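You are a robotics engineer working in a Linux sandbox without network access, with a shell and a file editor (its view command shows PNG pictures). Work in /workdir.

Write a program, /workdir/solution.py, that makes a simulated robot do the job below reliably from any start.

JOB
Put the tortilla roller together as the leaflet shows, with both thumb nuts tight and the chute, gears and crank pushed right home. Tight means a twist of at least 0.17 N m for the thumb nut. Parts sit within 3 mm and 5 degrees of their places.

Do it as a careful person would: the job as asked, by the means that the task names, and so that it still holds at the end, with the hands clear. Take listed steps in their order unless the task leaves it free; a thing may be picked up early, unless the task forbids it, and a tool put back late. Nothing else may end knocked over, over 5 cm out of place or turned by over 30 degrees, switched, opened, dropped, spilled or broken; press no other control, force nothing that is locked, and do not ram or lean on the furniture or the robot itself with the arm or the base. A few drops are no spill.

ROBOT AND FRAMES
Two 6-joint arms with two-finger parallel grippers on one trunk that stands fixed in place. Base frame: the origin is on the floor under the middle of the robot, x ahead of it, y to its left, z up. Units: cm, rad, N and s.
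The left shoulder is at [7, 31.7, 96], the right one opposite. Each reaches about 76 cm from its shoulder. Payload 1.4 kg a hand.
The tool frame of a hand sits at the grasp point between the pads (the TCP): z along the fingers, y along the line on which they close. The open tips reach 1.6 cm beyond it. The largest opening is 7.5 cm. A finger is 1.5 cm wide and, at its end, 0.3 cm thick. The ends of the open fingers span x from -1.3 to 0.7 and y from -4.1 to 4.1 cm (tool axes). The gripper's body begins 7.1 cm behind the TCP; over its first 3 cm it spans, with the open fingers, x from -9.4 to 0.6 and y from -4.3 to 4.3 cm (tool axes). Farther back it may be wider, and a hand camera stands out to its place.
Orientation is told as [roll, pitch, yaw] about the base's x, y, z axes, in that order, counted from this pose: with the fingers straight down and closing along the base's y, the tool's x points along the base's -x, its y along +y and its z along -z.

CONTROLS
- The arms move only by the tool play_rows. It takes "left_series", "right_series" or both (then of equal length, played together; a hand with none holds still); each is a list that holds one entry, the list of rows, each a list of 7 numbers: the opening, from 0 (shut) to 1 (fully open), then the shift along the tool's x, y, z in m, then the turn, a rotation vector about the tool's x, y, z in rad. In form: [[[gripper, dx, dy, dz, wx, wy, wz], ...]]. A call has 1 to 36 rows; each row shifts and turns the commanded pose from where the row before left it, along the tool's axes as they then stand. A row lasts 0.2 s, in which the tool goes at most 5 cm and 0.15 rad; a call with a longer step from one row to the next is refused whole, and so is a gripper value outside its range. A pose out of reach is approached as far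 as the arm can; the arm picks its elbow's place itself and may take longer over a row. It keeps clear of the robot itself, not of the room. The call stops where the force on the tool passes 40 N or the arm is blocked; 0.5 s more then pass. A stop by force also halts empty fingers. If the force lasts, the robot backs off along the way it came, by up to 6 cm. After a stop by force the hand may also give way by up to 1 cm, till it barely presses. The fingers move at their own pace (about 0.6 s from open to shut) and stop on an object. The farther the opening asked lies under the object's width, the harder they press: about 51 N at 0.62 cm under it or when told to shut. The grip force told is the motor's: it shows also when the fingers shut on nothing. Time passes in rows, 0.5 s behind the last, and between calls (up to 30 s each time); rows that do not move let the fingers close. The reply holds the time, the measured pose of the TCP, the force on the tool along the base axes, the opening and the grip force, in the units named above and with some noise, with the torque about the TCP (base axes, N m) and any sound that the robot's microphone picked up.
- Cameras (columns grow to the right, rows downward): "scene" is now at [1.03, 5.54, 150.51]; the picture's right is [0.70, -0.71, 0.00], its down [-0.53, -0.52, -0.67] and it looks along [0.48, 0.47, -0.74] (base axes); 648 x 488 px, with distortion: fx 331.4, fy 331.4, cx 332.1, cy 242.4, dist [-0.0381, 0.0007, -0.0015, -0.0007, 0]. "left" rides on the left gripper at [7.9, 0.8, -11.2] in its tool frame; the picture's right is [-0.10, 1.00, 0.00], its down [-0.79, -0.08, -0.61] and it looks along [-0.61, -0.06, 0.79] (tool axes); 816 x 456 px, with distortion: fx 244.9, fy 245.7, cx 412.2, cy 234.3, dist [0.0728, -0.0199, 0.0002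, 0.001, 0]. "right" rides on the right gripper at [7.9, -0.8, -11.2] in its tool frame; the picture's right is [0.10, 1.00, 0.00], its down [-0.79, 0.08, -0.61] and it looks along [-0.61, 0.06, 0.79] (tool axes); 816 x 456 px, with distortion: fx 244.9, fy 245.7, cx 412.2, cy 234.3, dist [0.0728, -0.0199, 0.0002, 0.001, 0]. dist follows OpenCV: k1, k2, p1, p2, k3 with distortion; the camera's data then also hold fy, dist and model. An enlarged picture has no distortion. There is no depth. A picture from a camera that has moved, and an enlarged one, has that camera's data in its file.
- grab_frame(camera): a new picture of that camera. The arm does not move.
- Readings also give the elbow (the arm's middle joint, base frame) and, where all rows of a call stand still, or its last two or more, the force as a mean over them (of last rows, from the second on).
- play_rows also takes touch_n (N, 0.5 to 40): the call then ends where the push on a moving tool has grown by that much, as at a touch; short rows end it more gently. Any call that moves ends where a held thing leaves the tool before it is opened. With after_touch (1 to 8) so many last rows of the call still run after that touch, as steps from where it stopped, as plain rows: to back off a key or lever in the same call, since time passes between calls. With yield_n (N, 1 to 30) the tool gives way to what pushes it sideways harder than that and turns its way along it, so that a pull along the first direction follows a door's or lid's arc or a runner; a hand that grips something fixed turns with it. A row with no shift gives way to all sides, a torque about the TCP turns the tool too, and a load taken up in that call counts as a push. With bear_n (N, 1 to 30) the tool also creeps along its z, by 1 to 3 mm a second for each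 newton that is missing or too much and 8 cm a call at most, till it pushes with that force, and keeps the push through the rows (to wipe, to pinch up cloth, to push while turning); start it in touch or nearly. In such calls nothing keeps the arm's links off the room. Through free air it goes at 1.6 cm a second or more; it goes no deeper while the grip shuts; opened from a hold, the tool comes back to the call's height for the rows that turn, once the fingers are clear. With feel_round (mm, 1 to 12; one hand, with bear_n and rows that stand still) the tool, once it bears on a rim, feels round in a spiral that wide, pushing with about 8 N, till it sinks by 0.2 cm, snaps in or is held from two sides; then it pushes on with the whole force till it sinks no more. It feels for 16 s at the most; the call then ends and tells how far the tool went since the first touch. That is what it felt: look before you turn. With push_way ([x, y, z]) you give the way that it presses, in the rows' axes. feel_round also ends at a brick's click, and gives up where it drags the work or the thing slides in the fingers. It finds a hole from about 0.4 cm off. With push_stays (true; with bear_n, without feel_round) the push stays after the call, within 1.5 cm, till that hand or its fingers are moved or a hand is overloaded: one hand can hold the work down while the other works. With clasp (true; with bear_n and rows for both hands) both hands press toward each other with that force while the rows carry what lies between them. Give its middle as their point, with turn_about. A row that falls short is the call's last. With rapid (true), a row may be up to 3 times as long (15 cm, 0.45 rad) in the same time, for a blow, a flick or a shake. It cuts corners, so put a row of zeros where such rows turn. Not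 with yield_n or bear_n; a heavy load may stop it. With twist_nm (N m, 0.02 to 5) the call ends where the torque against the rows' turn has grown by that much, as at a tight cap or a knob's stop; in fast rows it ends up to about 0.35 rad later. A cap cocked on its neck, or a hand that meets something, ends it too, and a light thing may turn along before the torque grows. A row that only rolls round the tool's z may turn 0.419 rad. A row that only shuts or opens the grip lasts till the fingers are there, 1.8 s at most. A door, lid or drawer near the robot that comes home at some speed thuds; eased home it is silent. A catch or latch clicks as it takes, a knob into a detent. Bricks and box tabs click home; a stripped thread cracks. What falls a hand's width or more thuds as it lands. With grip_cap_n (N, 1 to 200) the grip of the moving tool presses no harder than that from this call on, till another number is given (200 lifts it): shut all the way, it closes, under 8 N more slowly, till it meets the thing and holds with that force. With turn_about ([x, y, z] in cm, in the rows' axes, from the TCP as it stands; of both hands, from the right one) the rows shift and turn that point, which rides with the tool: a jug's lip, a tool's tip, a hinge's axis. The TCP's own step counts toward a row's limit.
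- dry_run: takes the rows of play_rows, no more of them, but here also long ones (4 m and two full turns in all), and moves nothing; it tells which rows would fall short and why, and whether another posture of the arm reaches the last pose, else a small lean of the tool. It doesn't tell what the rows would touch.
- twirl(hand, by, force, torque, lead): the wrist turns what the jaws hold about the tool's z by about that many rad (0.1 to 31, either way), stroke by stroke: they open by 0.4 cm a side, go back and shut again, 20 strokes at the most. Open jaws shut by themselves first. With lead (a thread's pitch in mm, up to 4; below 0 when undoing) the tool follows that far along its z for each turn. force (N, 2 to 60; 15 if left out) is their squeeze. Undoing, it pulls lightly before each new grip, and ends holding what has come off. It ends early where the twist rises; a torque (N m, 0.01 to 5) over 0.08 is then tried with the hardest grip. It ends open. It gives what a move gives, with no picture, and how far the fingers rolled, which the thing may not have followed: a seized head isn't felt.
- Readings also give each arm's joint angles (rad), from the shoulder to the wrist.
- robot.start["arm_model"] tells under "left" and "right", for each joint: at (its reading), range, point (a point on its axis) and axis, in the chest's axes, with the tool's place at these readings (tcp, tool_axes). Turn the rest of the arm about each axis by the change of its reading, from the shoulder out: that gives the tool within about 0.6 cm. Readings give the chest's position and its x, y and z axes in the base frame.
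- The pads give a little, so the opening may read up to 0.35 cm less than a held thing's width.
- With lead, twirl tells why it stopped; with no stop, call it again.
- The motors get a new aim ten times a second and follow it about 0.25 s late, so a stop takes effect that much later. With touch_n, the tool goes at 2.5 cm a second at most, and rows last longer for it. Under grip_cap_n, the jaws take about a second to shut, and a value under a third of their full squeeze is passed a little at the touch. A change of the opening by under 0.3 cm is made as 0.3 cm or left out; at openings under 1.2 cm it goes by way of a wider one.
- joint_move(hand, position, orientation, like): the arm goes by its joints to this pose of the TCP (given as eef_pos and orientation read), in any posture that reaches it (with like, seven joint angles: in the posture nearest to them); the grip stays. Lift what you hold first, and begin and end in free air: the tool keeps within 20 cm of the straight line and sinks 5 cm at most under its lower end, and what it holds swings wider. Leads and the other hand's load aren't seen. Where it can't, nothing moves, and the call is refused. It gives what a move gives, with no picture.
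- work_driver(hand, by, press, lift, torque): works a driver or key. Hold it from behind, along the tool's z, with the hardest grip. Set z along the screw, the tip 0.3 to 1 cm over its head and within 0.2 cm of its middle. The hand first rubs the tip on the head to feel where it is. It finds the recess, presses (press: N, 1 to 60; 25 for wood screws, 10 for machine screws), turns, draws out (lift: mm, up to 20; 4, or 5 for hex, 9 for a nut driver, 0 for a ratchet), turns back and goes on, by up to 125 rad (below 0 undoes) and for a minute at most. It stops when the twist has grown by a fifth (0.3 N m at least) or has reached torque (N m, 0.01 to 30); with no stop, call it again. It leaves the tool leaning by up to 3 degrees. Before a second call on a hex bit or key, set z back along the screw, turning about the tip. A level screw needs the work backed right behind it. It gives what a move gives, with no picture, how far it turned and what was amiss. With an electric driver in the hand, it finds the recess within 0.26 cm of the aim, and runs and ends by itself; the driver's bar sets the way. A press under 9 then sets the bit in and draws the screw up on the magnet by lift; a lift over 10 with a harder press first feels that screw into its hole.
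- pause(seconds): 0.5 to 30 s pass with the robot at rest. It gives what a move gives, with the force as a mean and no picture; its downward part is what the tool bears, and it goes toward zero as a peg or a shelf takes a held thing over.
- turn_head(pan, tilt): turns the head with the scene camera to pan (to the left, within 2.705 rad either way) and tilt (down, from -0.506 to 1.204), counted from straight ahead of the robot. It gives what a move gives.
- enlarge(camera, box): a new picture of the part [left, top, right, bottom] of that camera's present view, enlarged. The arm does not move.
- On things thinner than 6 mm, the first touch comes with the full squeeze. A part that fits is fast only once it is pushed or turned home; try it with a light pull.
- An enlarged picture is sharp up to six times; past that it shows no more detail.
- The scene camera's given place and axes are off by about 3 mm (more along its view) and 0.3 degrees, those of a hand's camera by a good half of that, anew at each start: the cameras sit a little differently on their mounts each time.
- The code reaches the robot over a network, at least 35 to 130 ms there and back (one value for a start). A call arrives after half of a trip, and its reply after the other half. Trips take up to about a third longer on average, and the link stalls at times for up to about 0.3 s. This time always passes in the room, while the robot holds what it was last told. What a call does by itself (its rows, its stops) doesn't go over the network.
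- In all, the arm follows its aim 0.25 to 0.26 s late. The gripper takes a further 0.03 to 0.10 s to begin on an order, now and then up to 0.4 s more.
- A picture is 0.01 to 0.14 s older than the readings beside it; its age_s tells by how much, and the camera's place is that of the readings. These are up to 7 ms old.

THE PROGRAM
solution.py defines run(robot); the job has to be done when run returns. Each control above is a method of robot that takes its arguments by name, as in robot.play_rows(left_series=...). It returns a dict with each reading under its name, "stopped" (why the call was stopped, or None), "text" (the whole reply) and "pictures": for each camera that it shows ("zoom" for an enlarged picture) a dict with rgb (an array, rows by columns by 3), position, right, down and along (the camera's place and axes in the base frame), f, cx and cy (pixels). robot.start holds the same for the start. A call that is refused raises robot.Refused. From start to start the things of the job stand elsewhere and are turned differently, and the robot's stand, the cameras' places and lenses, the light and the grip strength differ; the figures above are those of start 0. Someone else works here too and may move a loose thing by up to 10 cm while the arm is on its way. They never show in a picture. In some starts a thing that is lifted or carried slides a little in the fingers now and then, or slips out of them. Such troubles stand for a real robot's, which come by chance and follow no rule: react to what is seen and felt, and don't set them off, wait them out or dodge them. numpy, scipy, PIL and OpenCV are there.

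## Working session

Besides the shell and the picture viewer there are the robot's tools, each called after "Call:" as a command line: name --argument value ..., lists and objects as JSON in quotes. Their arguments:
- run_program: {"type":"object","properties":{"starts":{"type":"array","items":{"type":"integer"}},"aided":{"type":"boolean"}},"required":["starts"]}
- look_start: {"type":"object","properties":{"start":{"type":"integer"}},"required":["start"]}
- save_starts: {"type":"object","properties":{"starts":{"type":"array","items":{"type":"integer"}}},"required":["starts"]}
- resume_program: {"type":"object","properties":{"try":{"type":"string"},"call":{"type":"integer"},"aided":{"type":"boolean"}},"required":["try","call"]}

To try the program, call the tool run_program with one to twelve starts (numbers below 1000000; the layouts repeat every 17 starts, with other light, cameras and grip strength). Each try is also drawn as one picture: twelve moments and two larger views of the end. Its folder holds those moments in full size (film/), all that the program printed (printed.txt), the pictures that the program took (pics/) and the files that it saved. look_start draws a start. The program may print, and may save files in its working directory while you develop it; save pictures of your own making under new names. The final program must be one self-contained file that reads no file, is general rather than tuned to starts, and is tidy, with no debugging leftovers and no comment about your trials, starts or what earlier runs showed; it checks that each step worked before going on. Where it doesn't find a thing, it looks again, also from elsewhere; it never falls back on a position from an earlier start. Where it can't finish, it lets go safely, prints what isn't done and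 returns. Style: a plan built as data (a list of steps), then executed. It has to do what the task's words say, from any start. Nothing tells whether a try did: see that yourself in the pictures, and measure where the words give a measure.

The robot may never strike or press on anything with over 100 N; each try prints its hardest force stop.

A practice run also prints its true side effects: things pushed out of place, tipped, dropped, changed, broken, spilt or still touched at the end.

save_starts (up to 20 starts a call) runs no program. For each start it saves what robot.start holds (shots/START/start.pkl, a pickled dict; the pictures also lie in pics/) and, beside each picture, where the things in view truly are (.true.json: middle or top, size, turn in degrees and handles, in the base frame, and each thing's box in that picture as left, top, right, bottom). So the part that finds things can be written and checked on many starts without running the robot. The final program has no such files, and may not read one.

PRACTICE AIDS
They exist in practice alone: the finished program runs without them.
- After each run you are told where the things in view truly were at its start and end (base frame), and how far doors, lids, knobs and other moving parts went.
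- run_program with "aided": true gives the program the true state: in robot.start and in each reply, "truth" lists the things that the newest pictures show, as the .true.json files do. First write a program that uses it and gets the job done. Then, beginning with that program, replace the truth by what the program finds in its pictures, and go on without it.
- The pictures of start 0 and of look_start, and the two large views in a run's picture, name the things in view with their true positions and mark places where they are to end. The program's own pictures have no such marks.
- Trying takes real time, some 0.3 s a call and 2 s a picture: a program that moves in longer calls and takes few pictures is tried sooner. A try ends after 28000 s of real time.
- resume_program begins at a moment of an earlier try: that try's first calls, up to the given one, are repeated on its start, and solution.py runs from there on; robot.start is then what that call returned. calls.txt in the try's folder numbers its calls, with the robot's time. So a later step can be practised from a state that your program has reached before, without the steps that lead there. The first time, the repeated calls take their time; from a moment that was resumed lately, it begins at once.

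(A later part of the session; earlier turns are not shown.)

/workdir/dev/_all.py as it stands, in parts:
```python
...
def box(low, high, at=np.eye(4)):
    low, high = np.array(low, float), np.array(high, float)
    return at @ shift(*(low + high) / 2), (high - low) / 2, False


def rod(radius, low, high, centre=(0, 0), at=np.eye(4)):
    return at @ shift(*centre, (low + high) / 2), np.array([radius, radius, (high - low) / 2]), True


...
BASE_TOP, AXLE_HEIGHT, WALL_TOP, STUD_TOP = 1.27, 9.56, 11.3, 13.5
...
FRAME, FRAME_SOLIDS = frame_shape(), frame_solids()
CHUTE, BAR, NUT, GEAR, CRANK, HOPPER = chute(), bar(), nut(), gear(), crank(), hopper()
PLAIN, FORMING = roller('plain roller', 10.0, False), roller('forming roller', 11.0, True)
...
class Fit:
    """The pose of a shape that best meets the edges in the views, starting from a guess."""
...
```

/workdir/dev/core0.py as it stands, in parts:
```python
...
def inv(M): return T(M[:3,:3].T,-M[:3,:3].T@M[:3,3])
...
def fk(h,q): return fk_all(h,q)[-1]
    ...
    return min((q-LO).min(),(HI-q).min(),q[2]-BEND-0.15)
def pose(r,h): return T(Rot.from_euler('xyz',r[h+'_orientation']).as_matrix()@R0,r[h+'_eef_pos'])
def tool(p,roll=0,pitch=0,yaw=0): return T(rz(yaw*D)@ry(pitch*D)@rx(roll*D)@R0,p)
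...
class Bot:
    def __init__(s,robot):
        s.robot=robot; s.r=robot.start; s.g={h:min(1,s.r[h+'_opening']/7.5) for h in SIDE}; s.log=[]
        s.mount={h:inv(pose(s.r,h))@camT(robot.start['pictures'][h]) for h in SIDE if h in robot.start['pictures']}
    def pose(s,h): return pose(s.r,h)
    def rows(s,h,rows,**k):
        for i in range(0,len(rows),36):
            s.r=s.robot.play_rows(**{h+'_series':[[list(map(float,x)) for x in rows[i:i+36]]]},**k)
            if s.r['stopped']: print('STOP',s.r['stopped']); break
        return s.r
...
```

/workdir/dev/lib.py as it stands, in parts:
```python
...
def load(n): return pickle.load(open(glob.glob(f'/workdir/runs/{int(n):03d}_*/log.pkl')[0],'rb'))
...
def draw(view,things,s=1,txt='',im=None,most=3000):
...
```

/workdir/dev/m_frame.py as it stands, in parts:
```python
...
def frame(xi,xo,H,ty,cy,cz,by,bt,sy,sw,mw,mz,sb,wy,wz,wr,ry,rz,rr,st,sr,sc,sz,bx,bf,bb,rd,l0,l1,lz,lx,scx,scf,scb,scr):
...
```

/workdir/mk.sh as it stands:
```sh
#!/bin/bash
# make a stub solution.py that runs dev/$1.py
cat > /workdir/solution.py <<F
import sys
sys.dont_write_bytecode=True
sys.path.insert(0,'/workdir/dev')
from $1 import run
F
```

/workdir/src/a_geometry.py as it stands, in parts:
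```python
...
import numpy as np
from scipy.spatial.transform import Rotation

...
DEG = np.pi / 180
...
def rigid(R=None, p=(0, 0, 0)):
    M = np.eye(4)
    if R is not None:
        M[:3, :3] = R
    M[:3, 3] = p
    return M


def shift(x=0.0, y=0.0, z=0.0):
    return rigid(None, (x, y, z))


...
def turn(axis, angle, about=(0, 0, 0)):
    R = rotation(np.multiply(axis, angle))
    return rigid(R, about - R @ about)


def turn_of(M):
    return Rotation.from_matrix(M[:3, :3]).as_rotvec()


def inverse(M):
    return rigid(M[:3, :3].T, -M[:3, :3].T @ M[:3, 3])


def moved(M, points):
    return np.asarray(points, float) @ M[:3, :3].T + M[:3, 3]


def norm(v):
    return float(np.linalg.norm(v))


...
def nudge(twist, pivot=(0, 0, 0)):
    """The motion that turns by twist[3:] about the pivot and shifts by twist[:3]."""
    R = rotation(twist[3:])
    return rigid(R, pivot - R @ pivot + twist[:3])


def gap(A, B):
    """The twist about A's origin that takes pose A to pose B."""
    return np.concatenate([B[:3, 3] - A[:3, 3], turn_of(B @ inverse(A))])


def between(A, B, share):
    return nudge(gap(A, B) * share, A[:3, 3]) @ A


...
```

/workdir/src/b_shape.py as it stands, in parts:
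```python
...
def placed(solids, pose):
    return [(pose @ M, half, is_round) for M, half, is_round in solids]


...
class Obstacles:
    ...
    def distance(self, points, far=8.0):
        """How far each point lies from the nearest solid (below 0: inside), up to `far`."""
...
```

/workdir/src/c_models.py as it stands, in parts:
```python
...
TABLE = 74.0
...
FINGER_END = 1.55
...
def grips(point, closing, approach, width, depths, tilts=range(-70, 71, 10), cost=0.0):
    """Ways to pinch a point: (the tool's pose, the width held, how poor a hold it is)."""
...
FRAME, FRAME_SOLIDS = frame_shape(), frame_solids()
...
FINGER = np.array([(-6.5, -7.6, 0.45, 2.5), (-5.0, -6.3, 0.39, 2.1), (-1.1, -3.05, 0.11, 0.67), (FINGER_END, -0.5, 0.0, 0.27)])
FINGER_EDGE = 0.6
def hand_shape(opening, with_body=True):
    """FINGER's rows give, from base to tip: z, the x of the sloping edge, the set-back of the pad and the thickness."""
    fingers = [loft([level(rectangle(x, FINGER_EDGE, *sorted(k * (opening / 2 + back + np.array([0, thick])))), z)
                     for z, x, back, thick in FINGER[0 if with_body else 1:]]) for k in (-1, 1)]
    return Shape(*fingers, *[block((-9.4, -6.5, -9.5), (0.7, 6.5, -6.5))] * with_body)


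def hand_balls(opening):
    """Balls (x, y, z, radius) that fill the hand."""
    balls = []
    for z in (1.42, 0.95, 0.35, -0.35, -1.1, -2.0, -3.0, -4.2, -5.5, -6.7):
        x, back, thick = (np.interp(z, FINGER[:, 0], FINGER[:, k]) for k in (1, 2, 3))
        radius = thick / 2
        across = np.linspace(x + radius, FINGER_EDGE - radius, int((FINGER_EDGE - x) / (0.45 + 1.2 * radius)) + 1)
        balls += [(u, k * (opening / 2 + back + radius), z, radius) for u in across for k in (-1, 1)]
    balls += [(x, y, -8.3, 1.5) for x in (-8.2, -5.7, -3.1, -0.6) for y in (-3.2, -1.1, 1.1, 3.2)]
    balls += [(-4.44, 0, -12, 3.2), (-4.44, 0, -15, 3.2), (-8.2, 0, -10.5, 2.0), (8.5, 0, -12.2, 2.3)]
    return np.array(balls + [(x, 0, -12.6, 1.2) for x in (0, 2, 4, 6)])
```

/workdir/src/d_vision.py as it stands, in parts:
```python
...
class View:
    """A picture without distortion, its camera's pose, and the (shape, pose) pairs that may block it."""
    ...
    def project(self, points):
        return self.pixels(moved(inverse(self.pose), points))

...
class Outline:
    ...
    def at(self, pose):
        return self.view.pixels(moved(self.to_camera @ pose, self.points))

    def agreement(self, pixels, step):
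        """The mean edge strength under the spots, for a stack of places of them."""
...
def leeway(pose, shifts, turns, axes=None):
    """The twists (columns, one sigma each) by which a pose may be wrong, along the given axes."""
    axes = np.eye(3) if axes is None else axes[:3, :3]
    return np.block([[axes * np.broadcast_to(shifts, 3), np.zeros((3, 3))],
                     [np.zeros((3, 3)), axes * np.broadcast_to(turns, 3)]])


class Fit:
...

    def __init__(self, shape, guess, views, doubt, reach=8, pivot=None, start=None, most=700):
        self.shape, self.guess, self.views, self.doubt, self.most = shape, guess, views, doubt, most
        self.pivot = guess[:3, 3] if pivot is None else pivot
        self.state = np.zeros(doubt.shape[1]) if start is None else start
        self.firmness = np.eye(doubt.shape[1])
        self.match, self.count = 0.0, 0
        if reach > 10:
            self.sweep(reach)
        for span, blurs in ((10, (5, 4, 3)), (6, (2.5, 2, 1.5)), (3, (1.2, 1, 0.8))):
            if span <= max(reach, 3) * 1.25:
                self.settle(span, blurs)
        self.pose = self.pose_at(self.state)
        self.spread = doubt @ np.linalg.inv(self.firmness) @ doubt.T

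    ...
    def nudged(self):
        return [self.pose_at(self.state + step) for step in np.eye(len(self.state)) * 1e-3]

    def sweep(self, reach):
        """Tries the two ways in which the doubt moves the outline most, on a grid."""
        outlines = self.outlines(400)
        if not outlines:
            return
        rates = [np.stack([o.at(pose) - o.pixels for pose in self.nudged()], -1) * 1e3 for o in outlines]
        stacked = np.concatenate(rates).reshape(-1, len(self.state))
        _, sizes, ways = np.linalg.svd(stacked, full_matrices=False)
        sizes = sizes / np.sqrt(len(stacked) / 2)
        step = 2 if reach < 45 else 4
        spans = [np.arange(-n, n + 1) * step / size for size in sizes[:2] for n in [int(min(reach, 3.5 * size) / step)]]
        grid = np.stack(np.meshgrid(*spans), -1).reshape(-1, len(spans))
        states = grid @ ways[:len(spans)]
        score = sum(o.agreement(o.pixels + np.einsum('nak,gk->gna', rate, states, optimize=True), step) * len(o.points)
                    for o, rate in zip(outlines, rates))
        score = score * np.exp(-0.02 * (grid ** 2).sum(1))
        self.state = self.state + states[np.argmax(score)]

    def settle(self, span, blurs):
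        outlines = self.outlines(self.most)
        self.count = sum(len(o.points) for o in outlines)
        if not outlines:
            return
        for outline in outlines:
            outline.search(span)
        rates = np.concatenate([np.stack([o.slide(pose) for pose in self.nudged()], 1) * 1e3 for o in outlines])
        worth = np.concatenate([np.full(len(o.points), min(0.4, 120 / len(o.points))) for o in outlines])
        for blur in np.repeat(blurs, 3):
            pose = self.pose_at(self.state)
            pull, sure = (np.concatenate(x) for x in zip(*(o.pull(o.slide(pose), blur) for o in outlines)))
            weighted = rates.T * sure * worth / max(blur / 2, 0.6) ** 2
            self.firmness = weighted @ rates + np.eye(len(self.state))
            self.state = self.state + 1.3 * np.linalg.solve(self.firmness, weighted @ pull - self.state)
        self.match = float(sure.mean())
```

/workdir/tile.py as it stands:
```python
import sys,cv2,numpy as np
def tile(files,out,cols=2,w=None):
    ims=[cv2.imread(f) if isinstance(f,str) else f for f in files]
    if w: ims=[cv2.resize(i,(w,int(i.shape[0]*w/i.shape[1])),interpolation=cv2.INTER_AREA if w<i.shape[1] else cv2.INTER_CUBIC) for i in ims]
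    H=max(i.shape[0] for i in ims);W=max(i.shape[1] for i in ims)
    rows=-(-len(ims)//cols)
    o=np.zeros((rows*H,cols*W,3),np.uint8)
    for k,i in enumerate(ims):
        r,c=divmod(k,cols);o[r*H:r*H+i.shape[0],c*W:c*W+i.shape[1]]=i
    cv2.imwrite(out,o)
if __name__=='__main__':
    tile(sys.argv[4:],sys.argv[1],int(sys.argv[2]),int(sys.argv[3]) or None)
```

```bash
cd /workdir && python - <<'E'
s=open('src/c_models.py').read()
i=s.index("def hand_balls")
s=s[:i]+'''def hand_balls():
    """Balls that fill the shut hand: x, y, z, radius, and the way each goes as the hand opens."""
    balls = []
    for z in (1.42, 0.95, 0.35, -0.35, -1.1, -2.0, -3.0, -4.2, -5.5, -6.7):
        x, back, thick = (np.interp(z, FINGER[:, 0], FINGER[:, k]) for k in (1, 2, 3))
        radius = thick / 2
        across = np.linspace(x + radius, FINGER_EDGE - radius, int((FINGER_EDGE - x) / (0.45 + 1.2 * radius)) + 1)
        balls += [(u, k * (back + radius), z, radius, k) for u in across for k in (-1, 1)]
    balls += [(x, y, -8.3, 1.6, 0) for x in (-8.2, -5.7, -3.1, -0.6) for y in (-3.2, -1.1, 1.1, 3.2)]
    balls += [(-4.44, 0, -12, 3.5, 0), (-4.44, 0, -15, 3.5, 0), (-8.2, 0, -10.5, 2.3, 0), (8.5, 0, -12.2, 2.8, 0)]
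    return np.array(balls + [(x, 0, -12.6, 1.6, 0) for x in (0, 2, 4, 6)])


HAND = hand_balls()
'''
open('src/c_models.py','w').write(s)
E
cat > src/e_arm.py <<'E'


# ---------------------------------------------------------------- the arms

SIDES = {'left': 1, 'right': -1}
WIDEST = 7.5
UPPER_ARM, FOREARM, FOREARM_BEND, WRIST_LINK = 26.405, 25.22, 0.2397, 7.4
WRIST_TO_TCP = np.array([4.44, 0, 16.62])
JOINT_AXES = (2, 1, 1, 1, 0, 2)
JOINT_STEPS = ((2, 0, 0), (0, 0, UPPER_ARM), (-FOREARM * np.sin(FOREARM_BEND), 0, FOREARM * np.cos(FOREARM_BEND)),
               (0, 0, WRIST_LINK), (0, 0, 0), WRIST_TO_TCP)
LOWEST = np.array([-2.5, -1.536, FOREARM_BEND + 0.2, -1.536, -1.536, -2.059])
HIGHEST = np.array([2.5, 2.059, 3.054, 1.536, 1.536, 2.059])
LINK_BALLS = ([(2, (0, 0, 0), 5.5), (3, (0, 0, 0), 5.2), (4, (0, 0, 0), 4.0), (4, (-5.5, 0, 0), 4.6)]
              + [(2, np.multiply(JOINT_STEPS[2], share), 4.8) for share in (0.25, 0.5, 0.75)])
LINK_RADII = np.array([ball[2] for ball in LINK_BALLS])


def links(side, angles):
    """The poses of the six links and of the tool, for a stack of joint angles."""
    angles = np.asarray(angles, float)
    M, poses = shift(6, 30 * side, 96), []
    for k, axis in enumerate(JOINT_AXES):
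        a, b = (axis + 1) % 3, (axis + 2) % 3
        joint = np.tile(np.eye(4), angles.shape[:-1] + (1, 1))
        joint[..., a, a] = joint[..., b, b] = np.cos(angles[..., k])
        joint[..., b, a], joint[..., a, b] = np.sin(angles[..., k]), -np.sin(angles[..., k])
        poses.append(M @ joint)
        M = poses[-1] @ shift(*JOINT_STEPS[k])
    return poses + [M]


def angles_for(side, poses):
    """The joint angles for a stack of tool poses; out of reach, the elbow comes out straight."""
    R = poses[..., :3, :3]
    wrist = poses[..., :3, 3] - R @ WRIST_TO_TCP - [6, 30 * side, 96]
    swing = np.arctan2(wrist[..., 1], wrist[..., 0])
    cos, sin = np.cos(swing)[..., None], np.sin(swing)[..., None]
    outward, across = cos * R[..., 0, :] + sin * R[..., 1, :], cos * R[..., 1, :] - sin * R[..., 0, :]
    pitch = np.arctan2(outward[..., 2], R[..., 2, 2]) % (2 * np.pi)
    reach = np.hypot(wrist[..., 0], wrist[..., 1]) - 2 - WRIST_LINK * np.sin(pitch)
    height = wrist[..., 2] - WRIST_LINK * np.cos(pitch)
    fold = np.arccos(np.clip((reach ** 2 + height ** 2 - UPPER_ARM ** 2 - FOREARM ** 2) / (2 * UPPER_ARM * FOREARM), -1, 1))
    shoulder = np.arctan2(reach, height) - np.arctan2(FOREARM * np.sin(fold), UPPER_ARM + FOREARM * np.cos(fold))
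    return np.stack([swing, shoulder, fold + FOREARM_BEND, pitch - shoulder - fold - FOREARM_BEND,
                     np.arcsin(np.clip(-across[..., 2], -1, 1)), np.arctan2(across[..., 0], across[..., 1])], -1)


def eased(count):
    """Shares of a way, from its first step to its end, that start and stop gently."""
    pace = np.minimum(np.minimum(np.arange(1, count + 1), np.arange(count, 0, -1)), 3)
    return np.cumsum(pace) / pace.sum()


def zoom_box(view, points, least):
    pixels = view.project(points)
    low, high = np.clip(pixels.min(0), 0, view.size), np.clip(pixels.max(0), 0, view.size)
    half = view.size / 2 * np.clip(((high - low) / view.size).max(), least, 1)
    middle = np.clip((low + high) / 2, half, view.size - half)
    return [int(round(v)) for v in (*(middle - half), *(middle + half))]


class Link:
    """The robot's controls, and its newest readings."""

    def __init__(self, robot):
        self.robot, self.readings = robot, dict(robot.start)

    def call(self, control, **arguments):
        reply = getattr(self.robot, control)(**arguments)
        self.readings.update(reply)
        return reply


class Arm:
    """One arm, steered by where its hand truly is. The errors of its readings are learnt from its camera's views
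    of the frame: those of its stand, of its joints' zeros, their sag, and their play, which moving renews."""

    STAND, ZEROS, SAG, PLAY, WOBBLE = slice(0, 6), slice(6, 12), slice(12, 14), slice(14, 20), slice(20, 26)
    SIZES = np.array([0.3, 0.3, 0.2, 0.003, 0.003, 0.005, 0.015, 0.035, 0.035, 0.035, 0.035, 0.05, 0.008, 0.008]
                     + [0.004] * 6 + [0.03] * 3 + [0.001] * 3)

    def __init__(self, link, name):
        self.link, self.name, self.side = link, name, SIDES[name]
        self.errors, self.spread = np.zeros(len(self.SIZES)), np.diag(self.SIZES ** 2)
        self.lens = View(link.robot.start['pictures'][name])
        self.mount = inverse(self.reading) @ self.lens.pose
        self.asked = self.opening

    def told(self, what):
        return self.link.readings[f'{self.name}_{what}']

    @property
    def reading(self):
        return rigid(Rotation.from_euler('xyz', self.told('orientation')).as_matrix() * [-1, 1, -1], self.told('eef_pos'))

    @property
    def opening(self):
        return self.told('opening')

    @property
    def force(self):
        return np.array(self.told('wrist_force'), float)

    @property
    def pose(self):
        return self.true_pose(self.reading, self.errors)

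    @property
    def angles(self):
        return angles_for(self.side, self.pose)

    def true_pose(self, reading, errors):
        angles = angles_for(self.side, reading)
        upper, lower = np.sin(angles[1]), np.sin(angles[1] + angles[2] - FOREARM_BEND)
        angles = angles + errors[self.ZEROS] + errors[self.PLAY]
        angles[1:3] += errors[self.SAG] * [upper + lower - 1.5, lower - 1]
        return nudge(errors[self.STAND], (50, 0, TABLE)) @ links(self.side, angles)[-1] @ nudge(errors[self.WOBBLE])

    def reading_for(self, pose):
        reading = pose
        for _ in range(4):
            reading = reading @ inverse(self.true_pose(reading, self.errors)) @ pose
        return reading

    def slack(self, angles):
        """How far the joints stay from their limits."""
        read = angles - self.errors[self.ZEROS]
        return np.minimum(read - LOWEST, HIGHEST - read).min(-1)

    def balls(self, angles, opening):
        """Centres and radii of the balls that fill the hand and the forearm, for a stack of joint angles."""
        poses = links(self.side, angles)
        hand = HAND[:, :3] + np.multiply.outer(np.multiply.outer(opening, HAND[:, 4] / 2), Y)
        hand = hand @ np.swapaxes(poses[-1][..., :3, :3], -1, -2) + poses[-1][..., None, :3, 3]
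        rest = np.stack([poses[k][..., :3, :] @ np.append(point, 1) for k, point, _ in LINK_BALLS], -2)
        return np.concatenate([hand, rest], -2), np.concatenate([HAND[:, 3], LINK_RADII])

    def solids(self):
        centres, radii = self.balls(self.angles, self.opening)
        hand = [box((-9.5, -6.5, -15), (0.7, 6.5, FINGER_END), self.pose), box((0, -2.5, -14.5), (10.5, 2.5, -10), self.pose)]
        return hand + [rod(r, -r, r, at=shift(*c)) for c, r in zip(centres[len(HAND):], radii[len(HAND):])]

    # ---- seeing

    def look(self, points, least=0.17):
        camera = self.pose @ self.mount
        self.lens.pose = camera
        picture = self.link.call('enlarge', camera=self.name, box=zoom_box(self.lens, points, least))['pictures']['zoom']
        return View(picture, camera, [(hand_shape(self.opening), self.pose)])

    def check_mount(self):
        """Finds how the camera sits, from the fingers that it sees."""
        fingers = hand_shape(self.opening, with_body=False)
        view = self.look(moved(self.pose, corners((-3, -5.5, -5), (1, 5.5, 3))))
        view.pose, view.blocked_by = self.mount, []
        fit = Fit(fingers, np.eye(4), [view], leeway(np.eye(4), 0.18, 0.003), 24, self.mount[:3, 3])
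        if fit.match > 0.4:
            self.mount = inverse(fit.pose) @ self.mount

    def camera_rates(self, errors, pivot):
        """How the camera's pose changes, as a twist about the pivot, with each error."""
        reading = self.reading
        back = inverse(self.true_pose(reading, errors))
        changes = [self.true_pose(reading, errors + step) @ back for step in np.diag(self.SIZES) * 0.01]
        return np.array([np.concatenate([moved(M, pivot) - pivot, turn_of(M)]) for M in changes]).T / (self.SIZES * 0.01)

    def doubt(self, pivot):
        rates = self.camera_rates(self.errors, pivot)
        return np.linalg.cholesky(rates @ self.spread @ rates.T)

    def learn(self, pose, spread, pivot):
        """Takes in a measured pose of the tool, whose own errors are twists about the pivot."""
        errors = self.errors
        for _ in range(3):
            rates = self.camera_rates(errors, pivot)
            M = pose @ inverse(self.true_pose(self.reading, errors))
            miss = np.concatenate([moved(M, pivot) - pivot, turn_of(M)]) + rates @ (errors - self.errors)
            gain = self.spread @ rates.T @ np.linalg.inv(rates @ self.spread @ rates.T + spread)
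            errors = self.errors + gain @ miss
        self.errors, self.spread = errors, self.spread - gain @ rates @ self.spread
        self.spread = (self.spread + self.spread.T) / 2

    def forget(self, travel):
        keep = np.ones(len(self.SIZES))
        keep[self.PLAY] = np.exp(-travel / 0.3 - travel.max() / 1.5)
        keep[self.WOBBLE] = 0.7 * np.exp(-travel.max() / 0.1)
        self.errors = self.errors * keep
        self.spread = self.spread * np.outer(keep, keep) + np.diag((1 - keep ** 2) * self.SIZES ** 2)

    # ---- moving

    def play(self, poses, openings=None, **options):
        """Plays one row for each of these true poses; returns why it stopped early, if it did."""
        openings = [self.asked] * len(poses) if openings is None else openings
        self.forget(np.abs(np.diff(angles_for(self.side, np.array([self.pose, *poses])), axis=0)).sum(0))
        targets, rows = [self.reading] + [self.reading_for(pose) for pose in poses], []
        for start, end, opening in zip(targets, targets[1:], openings):
            step = inverse(start) @ end
            count = int(max(norm(step[:3, 3]) / 4.9, norm(turn_of(step)) / 0.147)) + 1
            for k in range(count):
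                part = inverse(between(start, end, k / count)) @ between(start, end, (k + 1) / count)
                rows.append([float(np.clip(opening / WIDEST, 0, 1)), *map(float, part[:3, 3] / 100), *map(float, turn_of(part))])
        for first in range(0, len(rows), 36):
            self.asked = rows[first:first + 36][-1][0] * WIDEST
            stopped = self.link.call('play_rows', **{self.name + '_series': [rows[first:first + 36]]}, **options)['stopped']
            if stopped:
                return stopped
        return None

    def line(self, start, end, pace):
        twist = gap(start, end)
        count = int(np.ceil(max(norm(twist[:3]) / pace, norm(twist[3:]) / min(pace / 15, 0.12), 0.1)))
        return [between(start, end, share) for share in eased(count + 2 * (count > 2))]

    def glide(self, target, pace=1.0, **options):
        """Goes straight to the target, by `pace` cm a row."""
        return self.play(self.line(self.pose, target, pace), **options)

    def home_in(self, target, within=0.05, tries=4, **options):
        """Goes to the target and makes up for what the joints' friction holds back."""
        for _ in range(tries):
            miss = gap(self.pose, target)
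            if norm(miss[:3]) < within and norm(miss[3:]) < within / 4:
                break
            stopped = self.glide(target, **options)
            if stopped:
                return stopped
        return None

    def follow(self, corners_, pace=3.5):
        """Goes through these joint angles."""
        fine = np.concatenate([np.linspace(a, b, 40) for a, b in zip(corners_, corners_[1:])])
        tools = links(self.side, fine)[-1]
        shifts = np.linalg.norm(np.diff(tools[:, :3, 3], axis=0), axis=1) / pace
        turns = np.linalg.norm(np.diff(tools[:, :3, :3], axis=0), axis=(1, 2)) / np.sqrt(2) / 0.13
        marks = np.append(0, np.cumsum(np.maximum(shifts, turns) + 1e-9))
        steps = eased(int(marks[-1]) + 3) * marks[-1]
        return self.play(links(self.side, np.stack([np.interp(steps, marks, column) for column in fine.T], 1))[-1])

    def grip(self, opening, **options):
        self.asked = float(np.clip(opening, 0, WIDEST))
        rows = [[self.asked / WIDEST] + [0.0] * 6] * 2
        self.link.call('play_rows', **{self.name + '_series': [rows]}, **options)
E
cat > src/f_room.py <<'E'


# ---------------------------------------------------------------- the room, and ways through it

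class Trouble(Exception):
    """Something went otherwise than planned."""


class Part:
    def __init__(self, kind, pose=None):
        self.kind, self.pose, self.fitted = kind, pose, False

    @property
    def solids(self):
        return placed(self.kind.solids, self.pose)

    @property
    def centre(self):
        return moved(self.pose, self.kind.middle)

    def corners(self, border=0.0):
        return moved(self.pose, corners(self.kind.shape.low - border, self.kind.shape.high + border))


ROBOT_SOLIDS = [box((-20, -41, 0), (16, 41, 89)), rod(8, 89, 160, (-1, 0))]
WORKTOP = [box((-60, -26, -5), (60, 60, 0)), box((-80, -80, -74), (-49, 60, 120)), box((54, -60, -74), (90, 60, 18))]
LEAFLET = [box((-32, 0, 0), (32, 20, 32), shift(0, 16, 0) @ turn(X, -20 * DEG))]


class Room:
    """Where the frame, the parts and the arms are."""

    def __init__(self, link):
        self.arms = [Arm(link, name) for name in SIDES]
        self.frame, self.parts, self.fixtures = None, [], []

    def obstacles(self, arm, without=()):
        solids = ROBOT_SOLIDS + self.fixtures
        if self.frame is not None:
            solids = solids + placed(WORKTOP + LEAFLET + FRAME_SOLIDS, self.frame)
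        solids = solids + [solid for part in self.parts if part.pose is not None and part not in without for solid in part.solids]
        return Obstacles(solids + [solid for other in self.arms if arm not in (None, other) for solid in other.solids()])

    def sights(self, without=()):
        return [(part.kind.shape, part.pose) for part in self.parts if part.pose is not None and part not in without]


def clearance(arm, angles, opening, obstacles, load=None):
    """The least gap between the obstacles and the arm with its load (points in the tool's axes), for a stack of angles."""
    centres, radii = arm.balls(angles, opening)
    least = (obstacles.distance(centres) - radii).min(-1)
    if load is not None:
        tools = links(arm.side, angles)[-1]
        points = load @ np.swapaxes(tools[..., :3, :3], -1, -2) + tools[..., None, :3, 3]
        least = np.minimum(least, obstacles.distance(points, 3.0).min(-1))
    return least


def raised(arm, angles, up, back):
    """Joint angles with the hand higher and nearer, and leaning forward as far as the wrist needs it."""
    outward = np.array([np.cos(angles[0]), np.sin(angles[0]), 0])
    pose = shift(*(up * Z - back * outward)) @ links(arm.side, angles)[-1]
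    options = angles_for(arm.side, np.array([turn(np.cross(outward, Z), lean, pose[:3, 3]) @ pose for lean in np.arange(12) * 0.08]))
    return list(options[arm.slack(options) > 0.04][:1])


def route(arm, start, end, opening, obstacles, load=None, gap_wanted=1.8):
    """A short list of joint angles from start to end with free straight ways between them, or None."""
    ends = np.array([start, end])
    room_at_ends = np.minimum(clearance(arm, ends, opening, obstacles, load), gap_wanted)
    centres_at_ends = arm.balls(ends, opening)[0]
    weights = np.array([45, 45, 35, 22, 17, 12])

    def free(a, b):
        angles = np.linspace(a, b, int(norm((b - a) * weights) / 1.2) + 3)
        away = np.linalg.norm(arm.balls(angles, opening)[0][:, None, 0] - centres_at_ends[:, 0], axis=2)
        needed = np.minimum((room_at_ends - 0.1 - 0.3 * np.abs(room_at_ends) + 0.15 * away).min(1), gap_wanted)
        return (clearance(arm, angles, opening, obstacles, load) >= needed).all()

    nodes = [start, end]
    for angles in (start, end, (start + end) / 2):
        for up, back in ((2, 0), (5, 0), (9, 0), (14, 0), (20, 4), (2, 5), (8, 7), (14, 12), (24, 15)):
            nodes += raised(arm, angles, up, back)
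    chance = np.random.default_rng(0)
    for _ in range(3):
        nodes = nodes[:2] + [q for q in nodes[2:] if arm.slack(q) > 0.04 and free(q, q)]
        lengths = np.linalg.norm((np.array(nodes)[:, None] - np.array(nodes)) * weights, axis=2) + 3
        proven = np.zeros(lengths.shape, bool)
        for _ in range(150):
            before = dijkstra(lengths, indices=1, return_predecessors=True)[1]
            if before[0] < 0:
                break
            way = [0]
            while way[-1] != 1:
                way.append(before[way[-1]])
            for a, b in zip(way, way[1:]):
                if not proven[a, b] and not free(nodes[a], nodes[b]):
                    lengths[a, b] = lengths[b, a] = np.inf
                    break
                proven[a, b] = proven[b, a] = True
            else:
                return [nodes[k] for k in way]
        nodes += [q + chance.normal(size=6) * [0.25, 0.2, 0.25, 0.3, 0.4, 0.6] for q in nodes[:30]]
    return None
E
sed -i 's/^from scipy.spatial.transform import Rotation/from scipy.sparse.csgraph import dijkstra\nfrom scipy.spatial.transform import Rotation/' src/a_geometry.py
cd dev; python - <<'E'
from lib import *
import core0
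q=np.array([.3,.5,1.7,.2,-.4,.7]); M=links(1,q)[-1]; print(np.abs(M-core0.fk('left',q)).max(),angles_for(1,M))
class R: start=pickle.load(open('/workdir/shots/1/start.pkl','rb'))
room=Room(Link(R)); room.frame=shift(54.87,7.56,74)@turn(Z,-np.pi/2); a=room.arms[0]
t=time.time(); a.errors[6:12]=.04; P=a.reading_for(M); print(gap(a.true_pose(P,a.errors),M),time.time()-t)
t=time.time(); print(a.doubt(room.frame[:3,3]).diagonal(),time.time()-t)
T=lambda p,pi: angles_for(1,core0.tool(p,pitch=pi))
t=time.time(); print(route(a,T([55,30,80],-25),T([58,-12,80],-50),3,room.obstacles(None)),time.time()-t)
E
```

```text
0.0 [ 0.3  0.5  1.7  0.2 -0.4  0.7]
[-0.  0.  0. -0. -0. -0.] 0.0012497901916503906
[2.471 2.207 1.435 0.022 0.01  0.022] 0.004599332809448242
[array([ 0.   ,  0.768,  1.509,  0.428, -0.   ,  0.   ]), array([-0.392,  1.   ,  0.606,  0.887, -0.286, -0.285]), array([-0.784,  1.1  ,  0.569,  0.611, -0.571, -0.57 ]), array([-0.784,  1.5  ,  0.24 ,  0.701, -0.571, -0.57 ])] 0.07422971725463867
```

```bash
cd /workdir && python - <<'E'
s=open('src/d_vision.py').read()
a=s.index("    def sweep(self, reach):"); b=s.index("    def settle(self")
s=s[:a]+'''    def sweep(self, reach, step):
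        """Tries the three ways in which the doubt moves the outline most, on a grid."""
        outlines = self.outlines(250)
        if not outlines:
            return
        rates = [np.stack([o.at(pose) - o.pixels for pose in self.nudged()], -1) * 1e3 for o in outlines]
        stacked = np.concatenate(rates).reshape(-1, len(self.state))
        _, sizes, ways = np.linalg.svd(stacked, full_matrices=False)
        sizes = sizes[:3] / np.sqrt(len(stacked) / 2)
        spans = [np.arange(-n, n + 1) * step / size for size in sizes for n in [int(min(reach, 3.5 * size) / step)]]
        grid = np.stack(np.meshgrid(*spans), -1).reshape(-1, len(spans))
        states = grid[(grid ** 2).sum(1) < 14] @ ways[:len(spans)]
        score = sum(o.agreement(o.pixels + np.einsum('nak,gk->gna', rate, states, optimize=True), step) * len(o.points)
                    for o, rate in zip(outlines, rates))
        self.state = self.state + states[np.argmax(score * np.exp(-0.02 * ((states + self.state) ** 2).sum(1)))]

'''+s[b:]
a=s.index("    def __init__(self, shape, guess, views"); b=s.index("        for span, blurs in")
s=s[:a]+'''    def __init__(self, shape, guess, views, doubt, reach=None, pivot=None, most=700):
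        self.shape, self.guess, self.views, self.doubt, self.most = shape, guess, views, doubt, most
        self.pivot = moved(guess, (shape.low + shape.high) / 2) if pivot is None else pivot
        self.state, self.firmness = np.zeros(doubt.shape[1]), np.eye(doubt.shape[1])
        self.match, self.count = 0.0, 0
        if reach is None:
            scale = max(view.focal[0] / norm(view.pose[:3, 3] - self.pivot) for view in views)
            reach = 3 * scale * max(np.linalg.norm(doubt[:3], 2), np.linalg.norm(doubt[3:], 2) * norm(shape.high - shape.low) / 4)
        for step, needed, span in ((8, 70, 200), (4, 24, 70), (2, 7, 16)):
            if reach > needed:
                self.sweep(min(reach, span), step)
                reach = 2.5 * step
'''+s[b:]
s=s.replace("if span <= max(reach, 3) * 1.25:","if span <= max(reach, 3) * 2:")
open('src/d_vision.py','w').write(s)
E
cat > src/g_plan.py <<'E'


# ---------------------------------------------------------------- choosing an arm and a hold

HOVER, REACH_IN, LET_GO = 4.0, 1.2, 0.7
DOWNWARD = np.diag([-1.0, 1, -1])


class Entry:
    """A way to put a part in: its poses from where it hovers to where it is let go, and the price of this way."""

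    def __init__(self, poses, cost=0.0, **notes):
        self.poses, self.cost, self.notes = poses, cost, notes


class Hold:
    def __init__(self, arm, grip, width, cost, entry=None):
        self.arm, self.grip, self.width, self.cost, self.entry = arm, grip, width, cost, entry


def support(part, pose):
    bottom = moved(pose, part.kind.skin)[:, 2].min()
    return box((-15, -15, -2), (15, 15, 0), shift(*pose[:2, 3], bottom))


def strain(arm, tools):
    """Joint angles for tool poses (holds, then moments), and a price that rises near the joints' limits."""
    angles = angles_for(arm.side, tools)
    slack = arm.slack(angles).min(-1)
    return angles, np.where(slack > 0.05, 0.12 / np.maximum(slack, 0.05), np.inf)


def squeeze(gaps):
    return np.where(gaps > 0.04, 0.25 / (np.maximum(gaps, 0) + 0.12), np.inf)


def pick_costs(room, arm, part, pose):
    """The price of each of the kind's grips on the part at this pose."""
    kind = part.kind
    tools = pose @ kind.grips
    angles, costs = strain(arm, np.stack([tools, tools @ shift(z=-1.5), tools @ shift(z=-HOVER), shift(z=1.5) @ tools], 1))
    costs += kind.costs + np.where(tools[:, 2, 2] < 0.1, 0, np.inf)
    open_to = np.flatnonzero(np.isfinite(costs))
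    if len(open_to):
        obstacles = room.obstacles(arm, [part], placed(kind.solids, pose) + [support(part, pose)])
        gaps = clearance(arm, angles[open_to, :3], kind.widths[open_to, None] + REACH_IN, obstacles)
        costs[open_to] += squeeze(gaps.min(1))
    return costs


def best_hold(room, arm, part, costs, entries, most=500):
    """The cheapest grip and entry for this arm, given what each grip costs at the start."""
    kind, usable, options = part.kind, np.flatnonzero(np.isfinite(costs)), []
    for entry in entries if len(usable) else ():
        tools = np.array(entry.poses) @ kind.grips[usable, None]
        angles, prices = strain(arm, np.concatenate([tools, tools[:, -1:], tools[:, -1:] @ shift(z=-1.5), tools[:, -1:] @ shift(z=-3)], 1))
        prices += costs[usable] + entry.cost + np.where(tools[:, -1, 2, 2] < 0.1, 0, np.inf)
        options += [(prices[k], usable[k], entry, angles[k]) for k in np.flatnonzero(np.isfinite(prices))]
    options.sort(key=lambda option: option[0])
    obstacles, best = room.obstacles(arm, [part]), None
    for first in range(0, len(options), most):
        if best and best.cost < options[first][0] + 0.3:
            break
        prices, grips_, ways, angles = zip(*options[first:first + most])
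        angles = np.array(angles)
        openings = kind.widths[list(grips_), None] + LET_GO * (np.arange(angles.shape[1]) >= angles.shape[1] - 3)
        prices = prices + squeeze(clearance(arm, angles[:, -3], openings[:, -3], obstacles))
        left = np.flatnonzero(np.isfinite(prices))
        if len(left):
            prices[left] += 0.5 * squeeze(clearance(arm, angles[left], openings[left], obstacles).min(1))
        k = np.argmin(prices)
        if np.isfinite(prices[k]) and (best is None or prices[k] < best.cost):
            best = Hold(arm, kind.grips[grips_[k]], kind.widths[grips_[k]], prices[k], ways[k])
    return best


def cheapest(holds):
    return min((hold for hold in holds if hold), key=lambda hold: hold.cost, default=None)


def viewpoints(room, arm, target, distances, gap_wanted):
    """Joint angles from which the hand's camera sees the target just past the fingers, and where the camera then is."""
    bearing = np.arctan2(target[1] - 30 * arm.side, target[0] - 6)
    turns = np.array([(bearing + swing, -lean, roll) for swing in np.arange(-3, 4) * 0.4 for lean in np.arange(0, 1.5, 0.2)
                      for roll in np.arange(-4, 5) * 0.4])
    axes = Rotation.from_euler('ZYZ', turns).as_matrix() @ DOWNWARD
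    tools = np.tile(np.eye(4), (len(distances), len(axes), 1, 1))
    tools[..., :3, :3] = axes
    for k, distance in enumerate(distances):
        tools[k, :, :3, 3] = target - axes @ (arm.mount[:3, 3] + distance * np.array([-0.33, 0, 0.944]))
    angles = angles_for(arm.side, tools.reshape(-1, 4, 4))
    angles = angles[arm.slack(angles) > 0.15]
    angles = angles[clearance(arm, angles, WIDEST, room.obstacles(arm)) > gap_wanted] if len(angles) else angles
    return angles, (links(arm.side, angles)[-1] @ arm.mount)[:, :3, 3]
E
python - <<'E'
s=open('/workdir/src/f_room.py').read()
s=s.replace('''    def obstacles(self, arm, without=()):
        solids = ROBOT_SOLIDS + self.fixtures
''','''    def obstacles(self, arm, without=(), more=()):
        solids = ROBOT_SOLIDS + self.fixtures + list(more)
''')
s=s.replace("WORKTOP = [box((-60, -26, -5), (60, 60, 0))","WORKTOP = [box((-60, -26, -5), (60, 60, -0.3))")
s=s.replace('''    weights = np.array([45, 45, 35, 22, 17, 12])
''','')
s=s.replace("* weights","* JOINT_LEVERS")
s=s.replace('''    def __init__(self, link):
        self.arms''','''    def __init__(self, link):
        self.link, self.arms''').replace("self.link, self.arms = [Arm","self.link, self.arms = link, [Arm")
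open('/workdir/src/f_room.py','w').write(s)
s=open('/workdir/src/e_arm.py').read()
s=s.replace("LINK_BALLS = (","JOINT_LEVERS = np.array([45, 45, 35, 22, 17, 12])\nLINK_BALLS = (")
s=s.replace("leeway(np.eye(4), 0.18, 0.003), 24, self.mount[:3, 3])","leeway(np.eye(4), 0.18, 0.003))")
open('/workdir/src/e_arm.py','w').write(s)
E
cat > src/i_hands.py <<'E'


# ---------------------------------------------------------------- handling parts

FRAME_BOX = corners((-9, -8, 3), (9, 8, 14))
FIT_FLOOR = np.diag(np.array([0.012] * 3 + [0.0006] * 3) ** 2)


def travel(room, arm, end, part=None, held=None, pace=3.5):
    """Takes the arm round everything to these joint angles, with the part that it holds."""
    load = None if part is None else moved(held, part.kind.skin)
    way = route(arm, arm.angles, end, max(arm.opening, arm.asked), room.obstacles(arm, [part]), load)
    if way is None:
        raise Trouble(f'the {arm.name} arm finds no free way')
    stopped = arm.follow(way, pace)
    if stopped:
        raise Trouble(f'the {arm.name} arm was stopped: {stopped}')


def sight(room, arm, points=None, without=(), more=()):
    """Looks at the frame, and so learns where the hand truly is. Returns the view, or None if the frame isn't made out."""
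    view = arm.look(moved(room.frame, FRAME_BOX) if points is None else points)
    view.blocked_by += room.sights(without) + list(more)
    pivot = moved(room.frame, (0, 0, 8))
    fit = Fit(FRAME, room.frame, [view], 1.5 * arm.doubt(pivot), pivot=pivot, most=1200)
    if fit.match < 0.5 or fit.count < 120:
        return None
    arm.learn(room.frame @ inverse(fit.pose) @ arm.pose, fit.spread + FIT_FLOOR, pivot)
    view.pose, view.blocked_by = arm.pose @ arm.mount, [(hand_shape(arm.opening), arm.pose)]
    return view


def calibrate(room, arm):
    """Shows the frame to the hand's camera in a few unlike postures."""
    arm.check_mount()
    seen = []
    for _ in range(7):
        options = viewpoints(room, arm, moved(room.frame, (0, 0, 7)), (32, 40) if not seen else (28, 34), 6 if not seen else 4)[0]
        if not len(options):
            return False
        price = np.linalg.norm((options - arm.angles) * JOINT_LEVERS, axis=1) / 60 + 0.1 / arm.slack(options)
        for angles in seen:
            price += 4 * np.exp(-np.linalg.norm((options - angles) * [2, 2, 2, 1.5, 1.5, 0.8], axis=1))
        travel(room, arm, options[np.argmin(price)])
        if sight(room, arm):
            seen.append(arm.angles)
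        if len(seen) == 4:
            return True
    return False


def refit(room, arm, part, shifts=(0.5, 0.5, 0.35), spin=0.06):
    """Looks at a lying part from the hand and corrects its pose."""
    view = arm.look(part.corners(1.0 + shifts[0]))
    view.blocked_by += room.sights([part]) + [(FRAME, room.frame)]
    doubt = leeway(part.pose, shifts, (0.008, 0.008, spin))
    if part.kind.axle is not None:
        doubt = np.column_stack([doubt, np.append(np.zeros(3), part.pose[:3, :3] @ part.kind.axle * 0.05)])
    fit = Fit(part.kind.shape, part.pose, [view], doubt)
    if fit.match < 0.45 or fit.count < 60:
        raise Trouble(f'the {part.kind.name} is not where it was')
    part.pose = fit.pose


class Carry:
    """A part in a hand."""

    def __init__(self, room, part, hold):
        self.room, self.part, self.arm, self.width = room, part, hold.arm, hold.width
        self.held = inverse(hold.grip)

    @property
    def pose(self):
        return self.arm.pose @ self.held

    def tool_for(self, pose):
        return pose @ inverse(self.held)

    def check_grip(self):
        if not self.width - 0.45 < self.arm.opening < self.width + 0.35 or self.arm.opening < 0.03:
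            raise Trouble(f'the {self.part.kind.name} is not between the fingers')

    def inspect(self, view=None, slip=0.12):
        """Finds how the part lies in the hand."""
        self.check_grip()
        self.part.pose = self.pose
        view = view or self.arm.look(self.part.corners(1.0))
        view.blocked_by = view.blocked_by[:1] + self.room.sights([self.part]) + [(FRAME, self.room.frame)]
        tool = self.arm.pose
        for scale in (1, 4):
            doubt = leeway(tool, np.array([slip, 0.04, slip]) * scale, np.array([0.015, 0.04, 0.015]) * scale, tool)
            fit = Fit(self.part.kind.shape, self.pose, [view], doubt, pivot=moved(tool, (0, 0, 1)))
            if fit.match > 0.55:
                self.held, self.part.pose = inverse(tool) @ fit.pose, fit.pose
                return
        raise Trouble(f'the {self.part.kind.name} has slipped')

    def bring(self, pose):
        travel(self.room, self.arm, angles_for(self.arm.side, self.tool_for(pose)), self.part, self.held, 2.5)
        self.check_grip()

    def align(self, pose, within=0.05, focus=None):
        """Brings the part to this pose by what the hand's camera sees of the part and the frame."""
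        size = max(norm(self.part.kind.shape.high - self.part.kind.shape.low) / 2, 3)
        for _ in range(6):
            self.part.pose = self.pose
            points = np.vstack([self.part.corners(0.5), moved(self.room.frame, FRAME_BOX) if focus is None else focus])
            view = sight(self.room, self.arm, points, [self.part], [(self.part.kind.shape, self.pose)])
            self.inspect(view)
            miss = gap(self.pose, pose)
            if view and norm(miss[:3]) < within and norm(miss[3:]) * size < 2 * within:
                return
            self.arm.home_in(self.tool_for(pose), within * 0.6, 3)

    def let_go(self, by=LET_GO):
        arm = self.arm
        self.part.pose = self.pose
        arm.grip(self.width + by)
        arm.glide(arm.pose @ shift(z=-3), 0.6)


def pick(room, part, choose):
    """Picks the part up with the hold that choose(arms, a price for each tool pose) gives."""
    hold = choose(room.arms, None)
    arm = hold.arm
    arm.asked = min(hold.width + 3, WIDEST)
    travel(room, arm, angles_for(arm.side, part.pose @ hold.grip @ shift(z=-HOVER)))
    refit(room, arm, part)
    hold = choose([arm], arm.pose @ shift(z=HOVER))
    arm.asked = hold.width + REACH_IN
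    arm.glide(part.pose @ hold.grip @ shift(z=-2))
    refit(room, arm, part, (0.15, 0.15, 0.15), 0.02)
    target = part.pose @ hold.grip
    arm.home_in(target @ shift(z=-1.5), 0.1, 1)
    arm.home_in(target, 0.08, 2, pace=0.5)
    arm.grip(0)
    carry = Carry(room, part, hold)
    carry.check_grip()
    arm.glide(shift(z=1.5) @ arm.pose, 0.5)
    carry.inspect(slip=0.2)
    return carry, hold.entry
E
cat > dev/run.py <<'E'
"""dev harness: the real sources + logging"""
from lib import *
import lib, os, traceback
LOG=[]; N=[0]
_fit=Fit.__init__
def fit_logged(self,shape,guess,views,doubt,*a,**k):
    t=time.process_time(); _fit(self,shape,guess,views,doubt,*a,**k); t=time.process_time()-t
    if k.get('most',700)<300: return
    name=next((x.name.split()[0] for x in vars(lib).values() if isinstance(x,Kind) and x.shape is shape),'frame' if shape is FRAME else 'other')
    tw=doubt@self.state; N[0]+=1
    print(f'   fit#{N[0]} {name} m={self.match:.2f} n={self.count} d={tw[:3].round(2)} {(tw[3:]/DEG).round(1)} {t:.1f}s')
    os.makedirs('fits',exist_ok=True); cv2.imwrite(f'fits/{N[0]:03d}.jpg',draw(views[0],[(shape,self.pose)],txt=f'{N[0]} {name} {self.match:.2f}',most=900))
Fit.__init__=fit_logged
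_learn=Arm.learn
def learn_logged(self,pose,spread,pivot):
    LOG.append(dict(arm=self.name,reading=self.reading,pose=pose,spread=spread,pivot=pivot,before=self.pose,opening=self.opening,t=self.link.readings['time'])); _learn(self,pose,spread,pivot)
Arm.learn=learn_logged
_call=Link.call; VERB=[0]; CALLS=[0]
def call_logged(self,control,**a):
    r=_call(self,control,**a); CALLS[0]+=1
    if control not in('enlarge','grab_frame') and (VERB[0] or r['stopped']):
        h='left' if 'left_series' in a or a.get('hand')=='left' else 'right'
        print(f"   call{CALLS[0]} {h} {({k:v for k,v in a.items() if 'series' not in k})} p={r[h+'_eef_pos']} f={r[h+'_wrist_force']} tq={r[h+'_wrist_torque']} o={r[h+'_opening']} g={r[h+'_gripper_force']} {r['stopped'] or ''}",[l for l in r['text'].split('\n') if 'sound' in l.lower() or 'hear' in l.lower() or 'felt' in l.lower()] or '')
    return r
Link.call=call_logged
KINDS={'tortilla chute':CHUTE,'plain roller':PLAIN,'forming roller':FORMING,'bearing bar':BAR,'roller gear':GEAR,'roller crank':CRANK,'dough hopper':HOPPER,'thumb nut':NUT}
def true_pose(t):
    k=KINDS[t['name']]; R=turn(Z,t['yaw']*DEG)@turn(X,(90 if k is CRANK else -t['tilt'])*DEG)
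    return shift(*t['centre'])@R@shift(*-k.middle)
def rel(room,M):
    A=inverse(room.frame)@M; return f'{A[:3,3].round(2)} {(turn_of(A)/DEG).round(1)}'
def snap(room,name='state'):
    """so that resume_program can go on from here"""
    link=room.link; robot=link.robot; link.robot=None; pickle.dump(room,open(f'{name}.pkl','wb')); link.robot=robot; print(f'== snap {name} after call {CALLS[0]}')
def unsnap(robot,run,name):
    room=pickle.load(open(glob.glob(f'/workdir/runs/{int(run):03d}_*/{name}.pkl')[0],'rb')); room.link.robot=robot; room.link.readings.update(robot.start)
    for p in room.parts: p.kind=next(k for k in KINDS.values() if k.name==p.kind.name)
    return room
def photo(room,pts,name,least=.17):
    lens=View(room.link.call('grab_frame',camera='scene')['pictures']['scene'])
    p=room.link.call('enlarge',camera='scene',box=zoom_box(lens,pts,least))['pictures']['zoom']; cv2.imwrite(name+'.png',p['rgb'][:,:,::-1]); return View(p)
def guarded(f):
    def run(robot):
        try: f(robot)
        except Exception: traceback.print_exc(file=sys.stdout)
        pickle.dump(LOG,open('learn.pkl','wb'))
    return run
E
cat > dev/x1.py <<'E'
from run import *
import core0
@guarded
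def run(robot):
    room=Room(Link(robot)); room.frame=shift(54.87,7.56,74)@turn(Z,-89.9*DEG)
    room.parts=[Part(KINDS[t['name']],true_pose(t)) for t in json.load(open('/workdir/shots/1/pics/000_scene.true.json'))['things'] if t['name'] in KINDS]
    home={a:angles_for(a.side,core0.tool([24,30*a.side,101])) for a in room.arms}
    for a in room.arms: travel(room,a,home[a])
    for a in room.arms:
        print(calibrate(room,a),a.errors[:14]); travel(room,a,home[a])
    snap(room,'cal')
    part=room.parts[0]
    entries=[Entry([room.frame@shift(0,y,z) for y,z in((-14.9,3),(-10,3),(-6.5,2.6),(-6.5,BASE_TOP))])]
    def choose(arms,near):
        return cheapest(best_hold(room,a,part,pick_costs(room,a,part,part.pose),entries) for a in arms)
    VERB[0]=1
    c,e=pick(room,part,choose); print('held',c.arm.name,rel(room,c.tool_for(e.poses[-1])))
    c.bring(e.poses[0]); c.align(e.poses[0],.08)
    c.arm.glide(c.tool_for(e.poses[1]),.6); c.align(e.poses[1],.08)
    c.arm.glide(c.tool_for(e.poses[2]),.6); c.arm.glide(c.tool_for(e.poses[3]),.3); c.inspect(); print(rel(room,c.pose)); c.let_go()
    snap(room,'chute')
import json
E
./mk.sh x1
```

```text
(no output)
```

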